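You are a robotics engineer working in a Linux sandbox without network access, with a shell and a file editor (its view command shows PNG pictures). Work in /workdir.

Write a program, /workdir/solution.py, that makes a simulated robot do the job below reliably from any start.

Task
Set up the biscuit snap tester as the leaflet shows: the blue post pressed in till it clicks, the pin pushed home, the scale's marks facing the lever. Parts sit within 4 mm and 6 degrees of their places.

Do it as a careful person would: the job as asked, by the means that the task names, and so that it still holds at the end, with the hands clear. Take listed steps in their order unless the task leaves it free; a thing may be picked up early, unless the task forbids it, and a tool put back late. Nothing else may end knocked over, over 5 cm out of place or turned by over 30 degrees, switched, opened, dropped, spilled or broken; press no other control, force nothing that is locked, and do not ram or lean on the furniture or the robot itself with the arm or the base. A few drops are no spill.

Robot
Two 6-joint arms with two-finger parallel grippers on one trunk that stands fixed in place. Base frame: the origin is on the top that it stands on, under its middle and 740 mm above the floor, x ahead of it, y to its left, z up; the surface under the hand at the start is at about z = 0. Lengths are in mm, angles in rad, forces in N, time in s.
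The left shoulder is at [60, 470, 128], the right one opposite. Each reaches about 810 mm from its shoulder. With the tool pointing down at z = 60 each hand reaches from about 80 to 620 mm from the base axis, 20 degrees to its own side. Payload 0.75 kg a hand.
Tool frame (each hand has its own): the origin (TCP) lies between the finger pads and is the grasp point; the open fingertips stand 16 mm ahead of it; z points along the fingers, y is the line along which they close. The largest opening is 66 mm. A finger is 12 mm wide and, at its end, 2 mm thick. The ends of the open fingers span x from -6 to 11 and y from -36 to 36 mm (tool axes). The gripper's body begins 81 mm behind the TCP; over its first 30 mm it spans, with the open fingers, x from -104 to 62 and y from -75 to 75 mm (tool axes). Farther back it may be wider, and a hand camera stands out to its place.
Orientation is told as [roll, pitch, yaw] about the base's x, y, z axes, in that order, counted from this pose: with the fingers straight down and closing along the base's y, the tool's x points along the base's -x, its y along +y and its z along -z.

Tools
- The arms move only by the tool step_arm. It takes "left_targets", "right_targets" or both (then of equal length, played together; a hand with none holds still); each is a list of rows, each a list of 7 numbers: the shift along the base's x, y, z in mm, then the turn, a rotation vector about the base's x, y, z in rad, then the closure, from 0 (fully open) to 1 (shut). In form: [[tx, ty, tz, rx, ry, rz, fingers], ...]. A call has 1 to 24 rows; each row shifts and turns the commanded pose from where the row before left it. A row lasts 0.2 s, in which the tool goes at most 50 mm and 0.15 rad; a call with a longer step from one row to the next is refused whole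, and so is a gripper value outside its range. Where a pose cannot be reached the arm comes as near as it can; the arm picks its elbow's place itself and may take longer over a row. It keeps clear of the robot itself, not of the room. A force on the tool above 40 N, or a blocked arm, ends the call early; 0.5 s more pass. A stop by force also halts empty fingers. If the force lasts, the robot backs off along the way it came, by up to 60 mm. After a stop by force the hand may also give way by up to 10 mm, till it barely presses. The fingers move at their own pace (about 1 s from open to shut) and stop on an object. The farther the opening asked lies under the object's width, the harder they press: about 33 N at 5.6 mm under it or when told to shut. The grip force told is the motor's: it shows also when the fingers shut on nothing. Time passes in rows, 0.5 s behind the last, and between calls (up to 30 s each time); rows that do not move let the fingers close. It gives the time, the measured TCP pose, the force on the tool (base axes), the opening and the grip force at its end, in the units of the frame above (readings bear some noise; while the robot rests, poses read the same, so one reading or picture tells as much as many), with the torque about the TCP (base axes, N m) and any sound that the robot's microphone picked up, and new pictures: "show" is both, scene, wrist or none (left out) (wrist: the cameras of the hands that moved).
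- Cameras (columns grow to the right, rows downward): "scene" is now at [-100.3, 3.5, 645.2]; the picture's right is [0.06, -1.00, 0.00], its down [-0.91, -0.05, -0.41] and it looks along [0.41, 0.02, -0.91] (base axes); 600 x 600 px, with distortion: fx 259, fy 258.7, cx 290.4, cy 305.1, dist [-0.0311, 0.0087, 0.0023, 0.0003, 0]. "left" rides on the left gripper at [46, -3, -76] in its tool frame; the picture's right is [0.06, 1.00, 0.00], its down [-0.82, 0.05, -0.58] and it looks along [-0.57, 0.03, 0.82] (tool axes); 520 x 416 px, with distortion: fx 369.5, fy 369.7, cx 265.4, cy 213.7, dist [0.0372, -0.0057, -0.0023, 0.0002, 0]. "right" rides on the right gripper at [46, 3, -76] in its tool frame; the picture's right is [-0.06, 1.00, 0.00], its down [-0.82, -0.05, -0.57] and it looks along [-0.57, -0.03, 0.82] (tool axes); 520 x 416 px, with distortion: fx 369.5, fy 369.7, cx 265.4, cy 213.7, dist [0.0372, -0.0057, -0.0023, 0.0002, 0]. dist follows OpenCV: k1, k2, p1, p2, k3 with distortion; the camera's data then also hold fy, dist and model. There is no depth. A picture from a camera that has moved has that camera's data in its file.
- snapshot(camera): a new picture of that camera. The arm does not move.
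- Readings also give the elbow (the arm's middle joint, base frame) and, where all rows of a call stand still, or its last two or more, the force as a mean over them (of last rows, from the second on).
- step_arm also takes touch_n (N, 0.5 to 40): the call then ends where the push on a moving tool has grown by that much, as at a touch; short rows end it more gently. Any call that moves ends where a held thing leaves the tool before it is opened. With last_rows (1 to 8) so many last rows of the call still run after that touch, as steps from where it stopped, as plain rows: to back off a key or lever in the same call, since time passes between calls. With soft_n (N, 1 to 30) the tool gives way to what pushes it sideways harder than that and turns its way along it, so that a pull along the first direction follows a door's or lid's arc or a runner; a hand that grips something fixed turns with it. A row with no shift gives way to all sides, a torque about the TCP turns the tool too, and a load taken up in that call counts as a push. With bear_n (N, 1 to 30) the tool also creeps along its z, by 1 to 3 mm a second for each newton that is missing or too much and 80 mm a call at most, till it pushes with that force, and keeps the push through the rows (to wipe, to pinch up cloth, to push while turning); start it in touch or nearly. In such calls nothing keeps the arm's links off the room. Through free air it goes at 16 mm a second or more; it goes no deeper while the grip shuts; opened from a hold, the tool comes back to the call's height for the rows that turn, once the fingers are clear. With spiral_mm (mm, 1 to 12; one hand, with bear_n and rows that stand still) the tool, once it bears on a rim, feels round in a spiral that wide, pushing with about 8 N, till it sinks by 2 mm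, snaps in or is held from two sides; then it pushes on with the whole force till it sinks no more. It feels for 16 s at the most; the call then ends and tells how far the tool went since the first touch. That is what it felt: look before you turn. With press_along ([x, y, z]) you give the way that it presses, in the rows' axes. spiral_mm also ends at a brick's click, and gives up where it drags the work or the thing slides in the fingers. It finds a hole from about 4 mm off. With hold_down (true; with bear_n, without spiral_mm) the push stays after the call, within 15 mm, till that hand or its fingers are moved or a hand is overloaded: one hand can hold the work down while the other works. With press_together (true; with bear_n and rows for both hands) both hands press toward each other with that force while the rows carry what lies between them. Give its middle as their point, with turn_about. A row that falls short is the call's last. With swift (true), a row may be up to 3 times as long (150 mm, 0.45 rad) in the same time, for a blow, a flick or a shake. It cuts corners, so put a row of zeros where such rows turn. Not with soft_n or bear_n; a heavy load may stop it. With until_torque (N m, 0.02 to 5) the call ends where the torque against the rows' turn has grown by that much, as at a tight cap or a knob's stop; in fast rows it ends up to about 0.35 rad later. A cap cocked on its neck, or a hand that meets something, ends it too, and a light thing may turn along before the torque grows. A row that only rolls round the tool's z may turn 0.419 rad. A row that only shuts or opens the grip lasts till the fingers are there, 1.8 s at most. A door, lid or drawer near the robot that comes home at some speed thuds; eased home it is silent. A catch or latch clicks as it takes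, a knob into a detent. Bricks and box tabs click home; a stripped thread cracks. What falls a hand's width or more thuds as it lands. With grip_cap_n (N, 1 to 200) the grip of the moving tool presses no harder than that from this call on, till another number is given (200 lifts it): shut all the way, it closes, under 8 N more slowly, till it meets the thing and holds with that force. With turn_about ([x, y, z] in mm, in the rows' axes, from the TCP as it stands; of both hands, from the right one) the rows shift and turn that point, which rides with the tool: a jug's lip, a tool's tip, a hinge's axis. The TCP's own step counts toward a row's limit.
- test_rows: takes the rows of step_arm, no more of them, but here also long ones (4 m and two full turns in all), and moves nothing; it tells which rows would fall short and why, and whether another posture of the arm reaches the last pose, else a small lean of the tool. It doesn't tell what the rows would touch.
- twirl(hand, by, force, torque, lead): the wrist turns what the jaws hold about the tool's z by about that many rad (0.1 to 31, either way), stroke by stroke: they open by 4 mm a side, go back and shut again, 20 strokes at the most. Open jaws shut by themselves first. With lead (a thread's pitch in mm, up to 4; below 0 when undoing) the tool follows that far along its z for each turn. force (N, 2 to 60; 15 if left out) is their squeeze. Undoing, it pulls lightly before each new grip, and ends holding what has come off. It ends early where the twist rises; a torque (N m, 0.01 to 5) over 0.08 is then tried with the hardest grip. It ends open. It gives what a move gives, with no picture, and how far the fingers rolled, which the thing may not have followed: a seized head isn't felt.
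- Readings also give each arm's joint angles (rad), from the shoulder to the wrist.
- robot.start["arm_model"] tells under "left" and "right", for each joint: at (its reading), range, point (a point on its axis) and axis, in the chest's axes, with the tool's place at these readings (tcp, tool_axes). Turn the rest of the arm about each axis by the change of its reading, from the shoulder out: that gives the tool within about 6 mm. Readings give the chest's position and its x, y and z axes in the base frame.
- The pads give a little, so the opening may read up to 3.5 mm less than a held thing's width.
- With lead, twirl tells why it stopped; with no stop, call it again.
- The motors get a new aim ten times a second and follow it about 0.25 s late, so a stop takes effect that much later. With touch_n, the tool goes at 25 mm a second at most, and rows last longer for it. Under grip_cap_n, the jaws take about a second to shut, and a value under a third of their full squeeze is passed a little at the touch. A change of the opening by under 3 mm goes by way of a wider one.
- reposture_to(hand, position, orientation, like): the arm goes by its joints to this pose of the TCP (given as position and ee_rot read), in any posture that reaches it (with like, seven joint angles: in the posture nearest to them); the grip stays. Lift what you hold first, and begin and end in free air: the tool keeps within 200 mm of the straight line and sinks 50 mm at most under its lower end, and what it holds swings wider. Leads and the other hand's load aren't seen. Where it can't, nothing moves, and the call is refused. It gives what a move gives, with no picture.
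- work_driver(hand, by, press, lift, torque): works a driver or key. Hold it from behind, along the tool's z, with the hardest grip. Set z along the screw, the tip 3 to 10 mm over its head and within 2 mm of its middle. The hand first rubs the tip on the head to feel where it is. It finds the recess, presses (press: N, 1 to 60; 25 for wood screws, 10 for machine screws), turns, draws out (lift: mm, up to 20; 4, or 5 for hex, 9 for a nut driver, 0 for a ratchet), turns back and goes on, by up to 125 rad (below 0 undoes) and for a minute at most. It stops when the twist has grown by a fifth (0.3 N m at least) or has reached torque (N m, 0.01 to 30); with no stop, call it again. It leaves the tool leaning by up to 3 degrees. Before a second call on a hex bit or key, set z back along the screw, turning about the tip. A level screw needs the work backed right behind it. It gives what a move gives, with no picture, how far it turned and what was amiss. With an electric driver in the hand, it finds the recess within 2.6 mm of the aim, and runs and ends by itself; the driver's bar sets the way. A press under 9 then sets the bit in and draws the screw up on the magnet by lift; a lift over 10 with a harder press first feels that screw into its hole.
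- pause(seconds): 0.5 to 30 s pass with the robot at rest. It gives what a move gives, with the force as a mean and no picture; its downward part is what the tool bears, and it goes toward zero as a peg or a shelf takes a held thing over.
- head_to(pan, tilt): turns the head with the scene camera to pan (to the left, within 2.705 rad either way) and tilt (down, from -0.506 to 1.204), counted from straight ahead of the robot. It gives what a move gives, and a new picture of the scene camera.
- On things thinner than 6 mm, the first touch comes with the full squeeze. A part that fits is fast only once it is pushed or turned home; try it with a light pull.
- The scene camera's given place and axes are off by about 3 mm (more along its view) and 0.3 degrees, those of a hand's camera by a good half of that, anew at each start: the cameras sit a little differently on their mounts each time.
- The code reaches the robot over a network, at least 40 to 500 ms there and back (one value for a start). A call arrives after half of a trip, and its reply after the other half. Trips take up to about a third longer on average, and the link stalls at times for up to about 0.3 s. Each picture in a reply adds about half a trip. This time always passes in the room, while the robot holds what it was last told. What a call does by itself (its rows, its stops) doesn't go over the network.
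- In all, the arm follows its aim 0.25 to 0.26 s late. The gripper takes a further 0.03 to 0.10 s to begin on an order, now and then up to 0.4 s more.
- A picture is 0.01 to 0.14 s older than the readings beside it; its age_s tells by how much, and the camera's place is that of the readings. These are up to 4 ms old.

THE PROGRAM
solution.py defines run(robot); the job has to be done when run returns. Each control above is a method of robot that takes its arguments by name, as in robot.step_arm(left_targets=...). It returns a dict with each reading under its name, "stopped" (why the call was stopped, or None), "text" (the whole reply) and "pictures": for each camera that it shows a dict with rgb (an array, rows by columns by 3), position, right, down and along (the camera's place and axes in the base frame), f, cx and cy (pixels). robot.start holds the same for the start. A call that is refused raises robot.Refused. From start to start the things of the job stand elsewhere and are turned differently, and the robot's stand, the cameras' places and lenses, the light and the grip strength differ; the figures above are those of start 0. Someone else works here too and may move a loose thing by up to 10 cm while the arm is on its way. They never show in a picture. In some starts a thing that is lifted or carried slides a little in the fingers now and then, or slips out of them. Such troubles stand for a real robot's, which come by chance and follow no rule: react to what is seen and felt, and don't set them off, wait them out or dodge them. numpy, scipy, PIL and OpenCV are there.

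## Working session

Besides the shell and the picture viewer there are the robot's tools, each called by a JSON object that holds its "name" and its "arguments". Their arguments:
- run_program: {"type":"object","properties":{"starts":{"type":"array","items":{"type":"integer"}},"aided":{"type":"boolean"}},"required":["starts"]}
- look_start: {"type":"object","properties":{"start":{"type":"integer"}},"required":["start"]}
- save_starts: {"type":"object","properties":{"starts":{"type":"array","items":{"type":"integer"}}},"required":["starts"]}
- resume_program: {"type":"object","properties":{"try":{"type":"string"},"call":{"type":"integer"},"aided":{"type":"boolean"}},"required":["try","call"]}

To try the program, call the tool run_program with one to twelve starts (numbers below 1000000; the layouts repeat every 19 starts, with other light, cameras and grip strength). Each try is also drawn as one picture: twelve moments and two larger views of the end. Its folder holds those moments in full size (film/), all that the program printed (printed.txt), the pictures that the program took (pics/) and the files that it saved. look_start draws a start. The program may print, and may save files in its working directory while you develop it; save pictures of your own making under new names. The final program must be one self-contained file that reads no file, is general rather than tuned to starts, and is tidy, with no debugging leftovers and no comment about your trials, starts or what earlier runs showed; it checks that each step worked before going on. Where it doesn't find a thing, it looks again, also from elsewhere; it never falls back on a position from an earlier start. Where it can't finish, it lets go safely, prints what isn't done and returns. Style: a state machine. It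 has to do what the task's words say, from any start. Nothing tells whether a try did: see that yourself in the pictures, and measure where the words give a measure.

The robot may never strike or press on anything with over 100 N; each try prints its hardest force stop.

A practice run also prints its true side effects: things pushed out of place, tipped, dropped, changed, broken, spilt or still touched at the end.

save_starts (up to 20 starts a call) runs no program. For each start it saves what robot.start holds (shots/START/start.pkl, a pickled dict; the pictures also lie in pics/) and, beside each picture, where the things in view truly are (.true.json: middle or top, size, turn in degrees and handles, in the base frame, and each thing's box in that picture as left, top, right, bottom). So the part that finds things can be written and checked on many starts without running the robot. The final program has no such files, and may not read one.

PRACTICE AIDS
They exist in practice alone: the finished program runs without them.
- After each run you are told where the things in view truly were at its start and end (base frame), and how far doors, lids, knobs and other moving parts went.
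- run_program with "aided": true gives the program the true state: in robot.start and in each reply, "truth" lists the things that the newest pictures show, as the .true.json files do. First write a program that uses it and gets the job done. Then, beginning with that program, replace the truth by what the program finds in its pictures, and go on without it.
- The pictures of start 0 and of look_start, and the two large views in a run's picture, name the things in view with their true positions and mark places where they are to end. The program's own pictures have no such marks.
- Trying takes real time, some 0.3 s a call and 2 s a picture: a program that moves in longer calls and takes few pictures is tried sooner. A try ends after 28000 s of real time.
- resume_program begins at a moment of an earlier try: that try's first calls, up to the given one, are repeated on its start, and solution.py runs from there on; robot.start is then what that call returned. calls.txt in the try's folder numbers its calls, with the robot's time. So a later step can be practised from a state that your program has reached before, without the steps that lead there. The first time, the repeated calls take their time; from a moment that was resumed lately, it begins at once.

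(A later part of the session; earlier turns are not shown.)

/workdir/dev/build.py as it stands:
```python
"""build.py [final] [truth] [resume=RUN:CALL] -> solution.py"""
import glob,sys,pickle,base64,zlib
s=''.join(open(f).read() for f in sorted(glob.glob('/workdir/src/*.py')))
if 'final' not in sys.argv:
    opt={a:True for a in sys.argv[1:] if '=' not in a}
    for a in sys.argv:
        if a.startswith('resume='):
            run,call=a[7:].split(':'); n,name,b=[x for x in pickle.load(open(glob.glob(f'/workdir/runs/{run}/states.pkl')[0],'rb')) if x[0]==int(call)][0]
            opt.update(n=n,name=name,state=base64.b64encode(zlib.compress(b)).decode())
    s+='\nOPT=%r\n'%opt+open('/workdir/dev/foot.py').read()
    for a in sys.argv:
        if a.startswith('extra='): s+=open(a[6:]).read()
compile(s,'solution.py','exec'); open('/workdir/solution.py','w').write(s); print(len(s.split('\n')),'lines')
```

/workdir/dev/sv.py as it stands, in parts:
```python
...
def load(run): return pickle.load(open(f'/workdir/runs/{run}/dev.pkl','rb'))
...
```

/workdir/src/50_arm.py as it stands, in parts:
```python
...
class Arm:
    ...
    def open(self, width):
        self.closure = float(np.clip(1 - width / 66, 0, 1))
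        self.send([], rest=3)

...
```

```bash
cd /workdir && cat src/21_models.py | grep -n -i "carrier\|large\|medium\|small"; cat dev/mj.py; cd dev; python3 mj.py 020_start39 361 396 | cut -c1-220
```

```text
47:    "carrier": Shape("dark", Block(52, 52, (12, 16), axis=2), Block(8, 8, (16, 60), axis=2, fillet=2.7, colour="metal"),
49:    "large": disc(50, 12), "medium": disc(37, 11.8), "small": disc(28, 10.6),
"""mj.py RUN from to: joint steps in mrad"""
import pickle,sys,numpy as np
D=pickle.load(open(f'/workdir/runs/{sys.argv[1]}/dev.pkl','rb'))
J=[0,1,2,4] if len(sys.argv)<5 else [int(c) for c in sys.argv[4]]
f=lambda v:' '.join('%4.0f'%(1e3*v[j]) for j in J)
for m in D['moves']:
    if int(sys.argv[2])<=m['n']<=int(sys.argv[3]): print(m['n'],'F' if m['free'] else 'P','want',f(m['path'][-1]-m['q0']),'|got',f(m['q']-m['q0']),'|lo',f(m['edges'][0]),'|hi',f(m['edges'][1]),'|lead',f(m['o']-m['q']))
361 F want    0    0   53  -55 |got    0   -1   52  -53 |lo   -2  -50  -15   -6 |hi    2  -12   -4    2 |lead   -0  -30   -4   -8
363 F want    0    9    0   -3 |got    1    6    3   -9 |lo   -2  -50  -15   -7 |hi    2  -12   -4    2 |lead   -1   -9  -13    0
364 F want    0    1    0    3 |got   -0    1   -1    0 |lo   -2  -50  -15   -5 |hi    2  -11   -4    2 |lead   -0  -11   -9    4
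365 F want    0    1    0    3 |got   -0    3   -1   11 |lo   -2  -50  -15   -4 |hi    2  -11   -4    3 |lead   -0  -13   -9   -5
366 F want    0    0   -3   -3 |got    1    0   -5   -1 |lo   -2  -50  -15   -5 |hi    2  -12   -4    0 |lead   -1  -31  -13   -7
367 F want    0    0    0    0 |got   -0   -1   -0   -4 |lo   -2  -50  -14   -5 |hi    2  -12   -4    0 |lead   -0  -30   -9    1
368 F want    0    0    3    0 |got    0   -0    0    0 |lo   -2  -50  -14   -5 |hi    2  -12   -4    1 |lead   -1  -31   -1   -3
369 P want    0    0    4    0 |got   -0   -1    7   -2 |lo   -2  -50  -14   -5 |hi    2  -12   -3    1 |lead   -0  -30   -7   -0
370 P want    0    0    6   -8 |got    0   -0    2   -5 |lo   -2  -50  -14   -5 |hi    2  -12   -3    1 |lead   -1  -31    0   -9
371 P want    0    0    6   -6 |got    0   -0    3   -4 |lo   -2  -50  -14   -5 |hi    2  -12   -3    1 |lead   -1  -31   -0   -8
372 P want    0    0    6   -5 |got   -0    0    1   -1 |lo   -2  -50  -14   -5 |hi    2  -12   -3    1 |lead    0  -31    2   -9
373 P want    0    0    6   -5 |got    0   -0    1   -1 |lo   -2  -50  -14   -5 |hi    2  -12   -3    1 |lead   -0  -31    2  -10
374 P want    0    0    8   -7 |got   -0   -1    2   -3 |lo   -2  -50  -14   -5 |hi    2  -12   -3    0 |lead   -0  -30    2  -10
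376 P want    0   -1  -22   22 |got   -1   -1  -16   17 |lo   -2  -50  -14   -5 |hi    2  -12   -3    1 |lead    0  -50  -20    6
378 F want    0    0   12  -12 |got   -0   -2   11  -10 |lo   -2  -50  -14   -5 |hi    2  -12   -3    1 |lead   -0  -29   -2   -8
379 P want    0    0    6   -8 |got    0   -1   12  -14 |lo   -2  -50  -14   -6 |hi    2  -12   -3    0 |lead   -0  -30   -9    0
380 P want    0    0    5   -5 |got    0   -0    4   -7 |lo   -2  -50  -14   -6 |hi    2  -12   -3    0 |lead   -1  -31   -2   -4
381 P want    0    0    3    0 |got   -0   -0    2    1 |lo   -2  -50  -14   -6 |hi    2  -12   -3    0 |lead   -0  -31   -2   -4
382 P want    0    0    5   -4 |got   -0   -1    1   -2 |lo   -2  -50  -14   -6 |hi    2  -12   -3    0 |lead   -0  -30    1   -9
383 P want    0    0    6   -6 |got   -0   -0    1   -3 |lo   -2  -50  -14   -6 |hi    2  -12   -3    0 |lead   -0  -31    3   -9
384 P want    0    0    6   -4 |got    0    0    0    0 |lo   -2  -50  -14   -6 |hi    2  -12   -3    0 |lead   -0  -31    3  -10
386 P want    0   -1  -22   23 |got    0   -1  -20   21 |lo   -2  -50  -14   -6 |hi    2  -12   -3    0 |lead   -1  -50  -16    2
388 F want    0    0   16  -15 |got    0   -2   13  -17 |lo   -2  -50  -14   -6 |hi    2  -12   -3    0 |lead   -1  -29   -0   -4
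389 F want    0    4    0    5 |got   -0    5    0    7 |lo   -2  -50  -14   -6 |hi    2  -12   -2    1 |lead   -0  -13   -8   -2
390 F want    0    0   -3    0 |got   -0    0   -6    1 |lo   -2  -50  -14   -6 |hi    2  -12   -2   -0 |lead   -0  -31  -11   -4
391 P want    0    0    5   -4 |got   -0   -1    5   -3 |lo   -2  -50  -13   -6 |hi    2  -12   -2   -0 |lead   -0  -30   -2   -7
392 P want    0    0    6   -7 |got   -0    0    0    0 |lo   -2  -50  -13   -6 |hi    2  -12   -2   -0 |lead   -0  -31    3  -12
393 P want    0    0    7   -8 |got    0   -0    1   -1 |lo   -2  -50  -13   -6 |hi    2  -12   -2   -0 |lead   -0  -31    4  -13
394 P want    0    0    8  -10 |got    0   -0    0   -2 |lo   -2  -50  -13   -6 |hi    2  -12   -2   -0 |lead   -0  -31    5  -14
396 P want    0   -0  -15   16 |got   -0   -3   -9   14 |lo   -2  -50  -13   -6 |hi    2  -12   -2   -0 |lead   -0  -48  -20    2
```

```bash
cd /workdir && dev/lp 020_start39 357 397 | grep  "#" | cut -c1-150; sed -n 1,59p src/21_models.py; cat dev/sv.py
```

```text
360 #346 p77 large .83 s0 l804 [.1 .2 .2 0 -.1 -.3]
360 #348 p77 base+++ .84 s0 l951 [0 .8 -.3 0 -.1 -.1]
360 #349 p77 guide .82 s0 l260 [0 .3 0 0 0 .1]
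360 #350 p77 scale .79 s0 l74 [-.2 0 -.2 0 0 0]
360 #351 p77 carrier .95 s0 l176 [-.2 0 .1 0 0 0]
360 #352 p77 base .88 s0 l434 [.2 .1 .1 0 0 -.1]
362 #353 p78 large .82 s0 l803 [0 0 0 0 0 -.3]
362 #355 p78 base+++ .85 s0 l993 [.2 -.2 .1 0 -.1 0]
362 #356 p78 guide .82 s0 l237 [0 0 0 .1 0 .2]
362 #357 p78 scale .82 s0 l115 [-.1 0 -.2 0 0 0]
362 #358 p78 carrier .92 s0 l211 [.1 0 .3 0 .1 0]
362 #359 p78 base .87 s0 l438 [.3 -.1 .2 0 0 0]
377 #360 p79 large .82 s0 l804 [0 0 0 0 0 -.3]
377 #362 p79 base+++ .83 s0 l1000 [.3 0 0 0 -.1 -.1]
377 #363 p79 guide .80 s0 l233 [.1 -.1 0 -.1 0 .2]
377 #364 p79 scale .81 s0 l116 [-.1 0 -.3 0 0 0]
377 #365 p79 carrier .91 s0 l209 [.1 0 .1 -.1 .1 0]
377 #366 p79 base .87 s0 l440 [.2 .1 .1 .1 0 -.1]
387 #367 p80 large .84 s0 l799 [0 0 0 0 0 -.2]
387 #369 p80 base+++ .85 s0 l935 [-.2 -.2 .2 0 0 0]
387 #370 p80 guide .82 s0 l274 [-.1 -.1 .1 0 0 .2]
387 #371 p80 scale .82 s0 l101 [-.2 0 -.2 0 -.1 0]
387 #372 p80 carrier .94 s0 l191 [0 0 .1 0 .1 0]
387 #373 p80 base .86 s0 l392 [.1 0 0 0 0 0]
397 #374 p81 large .83 s0 l799 [0 0 0 0 0 -.2]
397 #376 p81 base+++ .83 s0 l1001 [.1 .1 -.1 0 0 -.1]
397 #377 p81 guide .81 s0 l249 [.2 0 -.1 0 0 .1]
397 #378 p81 scale .79 s0 l120 [-.1 0 -.3 0 0 0]
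397 #379 p81 carrier .92 s0 l215 [-.1 -.1 .1 0 .1 0]
397 #380 p81 base .86 s0 l390 [.1 .1 0 0 0 0]
def pocket(x, y, length, width):
    return Block((x - length / 2, x + length / 2), (y - width / 2, y + width / 2), (8, 20), hollow=True)


def prong(xs, ys, foot, top, chamfer):
    inset = [(a + chamfer + 0.05, b - chamfer - 0.05) for a, b in (xs, ys)]
    return Block(xs, ys, (foot, top - chamfer)), Wedge((top - chamfer, xs, ys), (top, *inset))


def fork(length, width, floor, top):
    xs = (-length / 2, length / 2)
    return (Block(length, width, (0, floor)), *prong(xs, (-width / 2, -6.8), floor, top, 1.9),
            *prong(xs, (6.8, width / 2), floor, top, 1.9))


def disc(width, height):
    return Shape("brass", Block(width, width, (0, height), axis=2), Block(9.7, 9.7, (0, height), axis=2, hollow=True))


@cache
def fingers(width):
    near, splay = width / 2, 5 * (1 - width / 66)
    return Shape("dark", *(Wedge((-60, (-14.5, 26.8), sorted((s * (near + splay), s * (near + 22.2)))),
                                 (16.3, (-1.6, 8.4), sorted((s * near, s * (near + 2))))) for s in (1, -1)))


SHAPES = {
    "base": Shape("white", Block(310, 120, (0, 20)), pocket(-115, 0, 27, 33), pocket(0, 0, 71, 39),
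                  pocket(0, 31, 45, 13), pocket(0, -31, 45, 13), pocket(68, 0, 17, 29), pocket(118, 44, 45, 17)),
    "cup": Shape("white", Block(70, 38, (0, 28), fillet=1.2, corner=4),
                 Block(64, 32, (3, 28), hollow=True, fillet=1.2, corner=1.5)),
    "support": Shape("red", Block(44, 12, (0, 40)), *prong((-22, -15.7), (-6, 6), 40, 45, 1.4),
                     *prong((15.7, 22), (-6, 6), 40, 45, 1.4)),
    "guide": Shape("green", *fork(16, 28, 48.7, 85)),
    "pivot": Shape("blue", *fork(26, 32, 62.5, 87), Block(8.9, 32, (67.55, 76.45), axis=1, hollow=True)),
    "scale": Shape("white", Block(44, 16, (0, 21), fillet=0.3), Block(44, 6, (21, 100), fillet=0.8)),
    "biscuit": Shape("wood", Block(29, 82, (0, 11), fillet=1.8, corner=2)),
    "rest": Shape("wood", Block(60, 100, (0, 3)), Block(16, 56, (3, 13))),
    "lever": Shape("metal", Block((-117.7, 119.5), 12, 18), Block((-139.5, -117.7), 26, 18, colour="dark"),
                   Block((119.5, 139.5), 20, 18), Wedge((-21, (8.5, 14.5), (-6, 6)), (-9, (3, 20), (-6, 6)), "dark"),
                   Block((125, 134), 9, 18, axis=2, hollow=True), Block((-108, -99), 12, 9, axis=1, hollow=True)),
    "pin": Shape("brass", Block(18, (-16, 0), 18, axis=1, fillet=1.2),
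                 Block(7.8, (0, 38), 7.8, axis=1, fillet=2.7, colour="metal")),
    "holder": Shape("wood", Block(200, 120, (0, 18)), Block((41.5, 50.5), (-34.5, -25.5), (3, 18), axis=2, hollow=True),
                    Block((-81, -67), (21, 49), (18, 34)), Block((67, 81), (21, 49), (18, 34)),
                    Block((-75, -55), (-38, -8), (18, 30))),
    "carrier": Shape("dark", Block(52, 52, (12, 16), axis=2), Block(8, 8, (16, 60), axis=2, fillet=2.7, colour="metal"),
                     Block(8, 8, (0, 12), axis=2, colour="metal")),
    "large": disc(50, 12), "medium": disc(37, 11.8), "small": disc(28, 10.6),
    "leaflet": Shape("white", Wedge((0, (-210, 210), (-100, 97)), (265, (-210, 210), (34, 39)))),
    "mast": Shape("metal", Block(112, 112, (0, 60), axis=2), Block(80, 80, (60, 115), axis=2),
                  Wedge((115, (-30, 22), (-22, 22)), (560, (-150, -100), (-18, 18)))),
    "stand": Shape("dark", Block((-200, 40), 204, (0, 20)), Block(210, 210, (0, 20), axis=2),
                   Block(150, 150, (20, 80), axis=2), Block(110, 110, (80, 160), axis=2)),
}
CRADLES = {"holder": {"lever": (3.5, 35, 43), "pin": (-65, -42, 34)}, "rest": {"biscuit": (0, 0, 13.3)}}
RED_BAND = np.array(list(product(range(-15, 16, 6), [-3], (30, 35, 40))))  # on the scale's marked side


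"""sv.py RUN see# see# ... -> pics/m.png"""
from lib import *
def load(run): return pickle.load(open(f'/workdir/runs/{run}/dev.pkl','rb'))
def getpic(D,no):
    p=dict(D['pics'][no]); p['rgb']=cv2.imdecode(p['rgb'],1)[...,::-1]; return p
def scr(s): return [(SHAPES[a] if isinstance(a,str) else fingers(a),b,c) for a,b,c in s['screens']]
if __name__=='__main__':
    ims=[];lab=[];sc=1.2;crop=None
    for a in sys.argv[1:]:
        if 'start' in a: D=load(a); continue
        if a[0]=='z': sc=float(a[1:]); crop=(620,500); continue
        if a[0]=='p': p=getpic(D,int(a[1:])); ims.append(draw(p['rgb'],[],sc=1.2,rot180=p['cam']!='scene')); lab.append(a); continue
        s=D['sees'][int(a)]; p=getpic(D,s['no']); pic=Picture(p); sh=SHAPES[kind_of(s['name'])]
        if s.get('riders'): sh=Shape(sh.colour,*sh.solids,*sh.hollows,*[b.moved(t,SHAPES[k].colour) for k,t in s['riders'] for b in SHAPES[k].solids+SHAPES[k].hollows])
        m=Match(pic,sh,s['T'],s['T'],spread(.001,.001),scr(s),(.7,))
        ims.append(draw(p['rgb'],[m],sc=sc,crop=crop,rot180=p['cam']!='scene')); lab.append('%s %s %.2f'%(a,s['name'],s['score']))
    sheet(ims,3 if len(ims)!=4 else 2,labels=lab)
```

```bash
cd /workdir/dev && python3 sv.py 020_start39 z2.2 353 358 374 379 && python3 - <<'E'
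import pickle
D=pickle.load(open('/workdir/runs/020_start39/dev.pkl','rb'))
for no in (76,77,78,79,80,81):
    print(no,D['pics'][no]['call'])
    for t in D['pics'][no]['truth']:
        if t['name'] in('large weight','weight carrier','tester base','lever arm'): print('  ',{k:v for k,v in t.items() if k in('name','centre','yaw','tilt','foot_top_z')})
E
```

```text
76 355
   {'name': 'tester base', 'centre': [293.0, 111.0, 10.0], 'yaw': -144.0, 'tilt': 0, 'foot_top_z': [0.0, 20.0]}
   {'name': 'lever arm', 'centre': [304.0, 118.0, 74.0], 'yaw': -144.0, 'tilt': 0, 'foot_top_z': [58.0, 90.0]}
   {'name': 'weight carrier', 'centre': [199.0, 40.0, 106.0], 'yaw': -159.0, 'tilt': 0, 'foot_top_z': [76.0, 137.0]}
   {'name': 'large weight', 'centre': [221.0, -99.0, 6.0], 'yaw': -57.0, 'tilt': 0, 'foot_top_z': [0.0, 12.0]}
77 360
   {'name': 'tester base', 'centre': [293.0, 111.0, 10.0], 'yaw': -144.0, 'tilt': 0, 'foot_top_z': [0.0, 20.0]}
   {'name': 'lever arm', 'centre': [304.0, 118.0, 74.0], 'yaw': -144.0, 'tilt': 0, 'foot_top_z': [58.0, 90.0]}
   {'name': 'weight carrier', 'centre': [199.0, 40.0, 106.0], 'yaw': -159.0, 'tilt': 0, 'foot_top_z': [76.0, 137.0]}
   {'name': 'large weight', 'centre': [199.0, 39.0, 166.0], 'yaw': -70.0, 'tilt': 1, 'foot_top_z': [159.0, 172.0]}
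78 362
   {'name': 'tester base', 'centre': [293.0, 111.0, 10.0], 'yaw': -144.0, 'tilt': 0, 'foot_top_z': [0.0, 20.0]}
   {'name': 'lever arm', 'centre': [304.0, 118.0, 74.0], 'yaw': -144.0, 'tilt': 0, 'foot_top_z': [58.0, 90.0]}
   {'name': 'weight carrier', 'centre': [199.0, 40.0, 106.0], 'yaw': -159.0, 'tilt': 0, 'foot_top_z': [76.0, 137.0]}
   {'name': 'large weight', 'centre': [199.0, 40.0, 150.0], 'yaw': -70.0, 'tilt': 1, 'foot_top_z': [144.0, 157.0]}
79 377
   {'name': 'tester base', 'centre': [293.0, 111.0, 10.0], 'yaw': -144.0, 'tilt': 0, 'foot_top_z': [0.0, 20.0]}
   {'name': 'lever arm', 'centre': [304.0, 118.0, 74.0], 'yaw': -144.0, 'tilt': 0, 'foot_top_z': [58.0, 90.0]}
   {'name': 'weight carrier', 'centre': [199.0, 40.0, 106.0], 'yaw': -159.0, 'tilt': 0, 'foot_top_z': [76.0, 137.0]}
   {'name': 'large weight', 'centre': [199.0, 40.0, 149.0], 'yaw': -70.0, 'tilt': 1, 'foot_top_z': [143.0, 156.0]}
80 387
   {'name': 'tester base', 'centre': [293.0, 111.0, 10.0], 'yaw': -144.0, 'tilt': 0, 'foot_top_z': [0.0, 20.0]}
   {'name': 'lever arm', 'centre': [304.0, 118.0, 74.0], 'yaw': -144.0, 'tilt': 0, 'foot_top_z': [58.0, 90.0]}
   {'name': 'weight carrier', 'centre': [199.0, 40.0, 106.0], 'yaw': -159.0, 'tilt': 0, 'foot_top_z': [76.0, 137.0]}
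   {'name': 'large weight', 'centre': [199.0, 40.0, 151.0], 'yaw': -69.0, 'tilt': 0, 'foot_top_z': [144.0, 157.0]}
81 397
   {'name': 'tester base', 'centre': [293.0, 111.0, 10.0], 'yaw': -144.0, 'tilt': 0, 'foot_top_z': [0.0, 20.0]}
   {'name': 'lever arm', 'centre': [304.0, 118.0, 74.0], 'yaw': -144.0, 'tilt': 0, 'foot_top_z': [58.0, 90.0]}
   {'name': 'weight carrier', 'centre': [199.0, 40.0, 106.0], 'yaw': -159.0, 'tilt': 0, 'foot_top_z': [76.0, 137.0]}
   {'name': 'large weight', 'centre': [199.0, 39.0, 150.0], 'yaw': -68.0, 'tilt': 1, 'foot_top_z': [144.0, 157.0]}
```

View /workdir/pics/m.png

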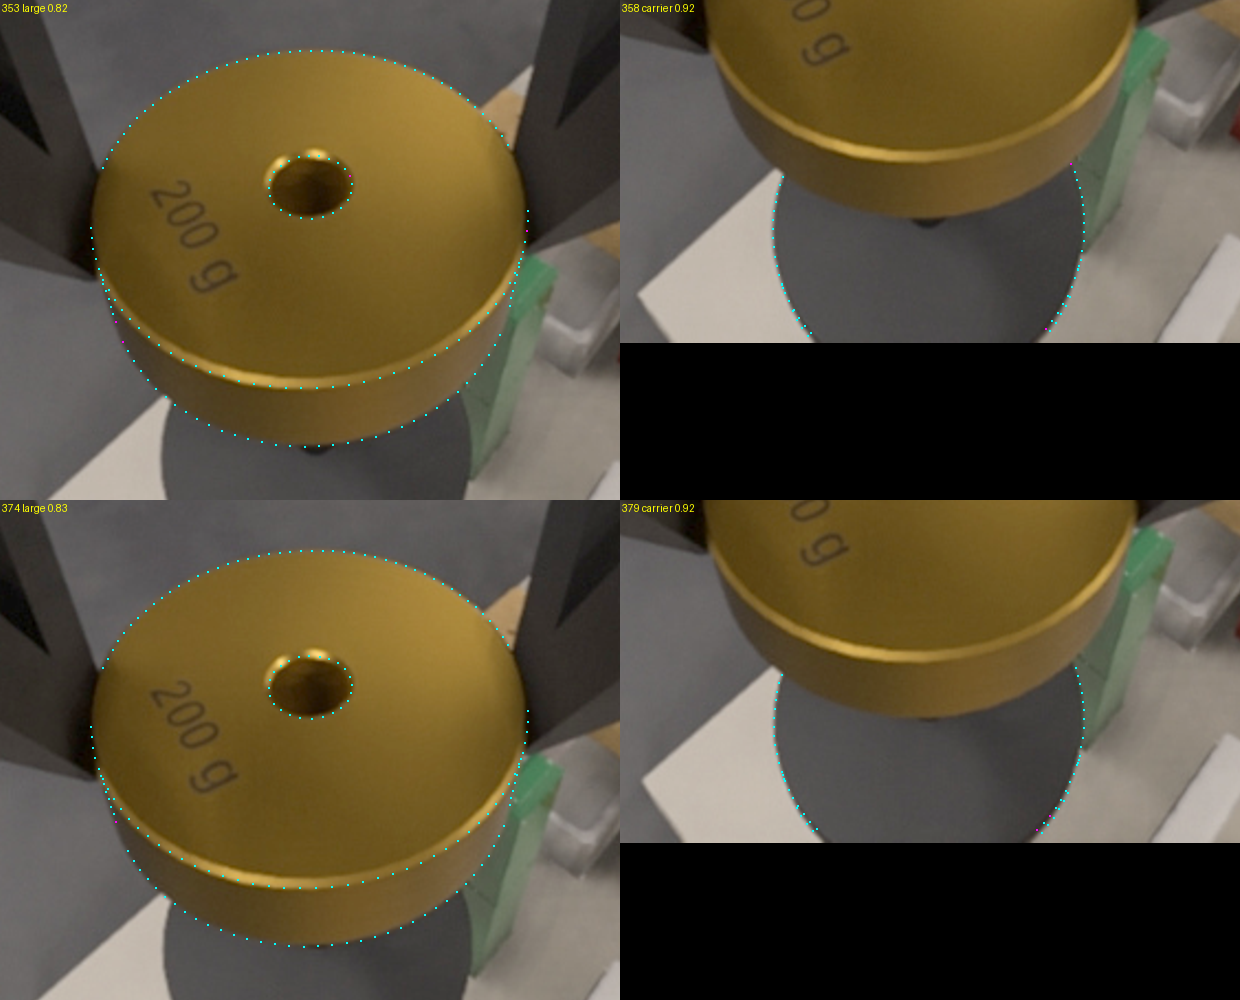

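```bash
cd /workdir && ls runs/020_start39 runs/020_start39/film; cat dev/sc.py; python3 dev/build.py
```

```text
runs/020_start39:
calls.txt
dev.pkl
film
film.png
log.txt
printed.txt
solution.py
states.pkl

runs/020_start39/film:
00_0s.png
01_52s.png
02_99s.png
03_140s.png
04_195s.png
05_305s.png
06_421s.png
07_645s.png
08_755s.png
09_887s.png
10_1090s.png
11_1272s.png
"""sc.py PREFIX: true seat errors at the end (last truth seen), worst only"""
from lib import *
for d in sorted(glob.glob(f'/workdir/runs/{sys.argv[1]}*')):
    D=pickle.load(open(d+'/dev.pkl','rb')); last={}
    for p in D['pics']:
        for t in p['truth'] or []:
            if t['name'] not in TN: continue
            n,T=tpose(t)
            if n=='support': n='support %d'%(1 if 'base' in last and (inv(last['base'][0])@T)[1,3]>0 else 2)
            last[n]=(T,t['tilt'])
    out=[]; seat={'base':np.eye(4)}
    for st in STEPS:
        seat[st.part]=seat[st.host]@pose(st.seat)
        if st.part not in last: continue
        e=(inv(last['base'][0]@seat[st.part])@last[st.part][0])[:3,3]
        if st.part=='pin': out.append('pin short %.1f'%(-16-(inv(pose(last['pivot'][0][:3,3],last['base'][0][:3,:3]))@last['pin'][0])[1,3]))
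        elif (norm(e)>1.6 or last[st.part][1]>2) and norm(e)<50: out.append('%s %s t%.0f'%(st.part,e.round(1),last[st.part][1]))
    print(d.split('/')[-1],' | '.join(out))
2256 lines
```

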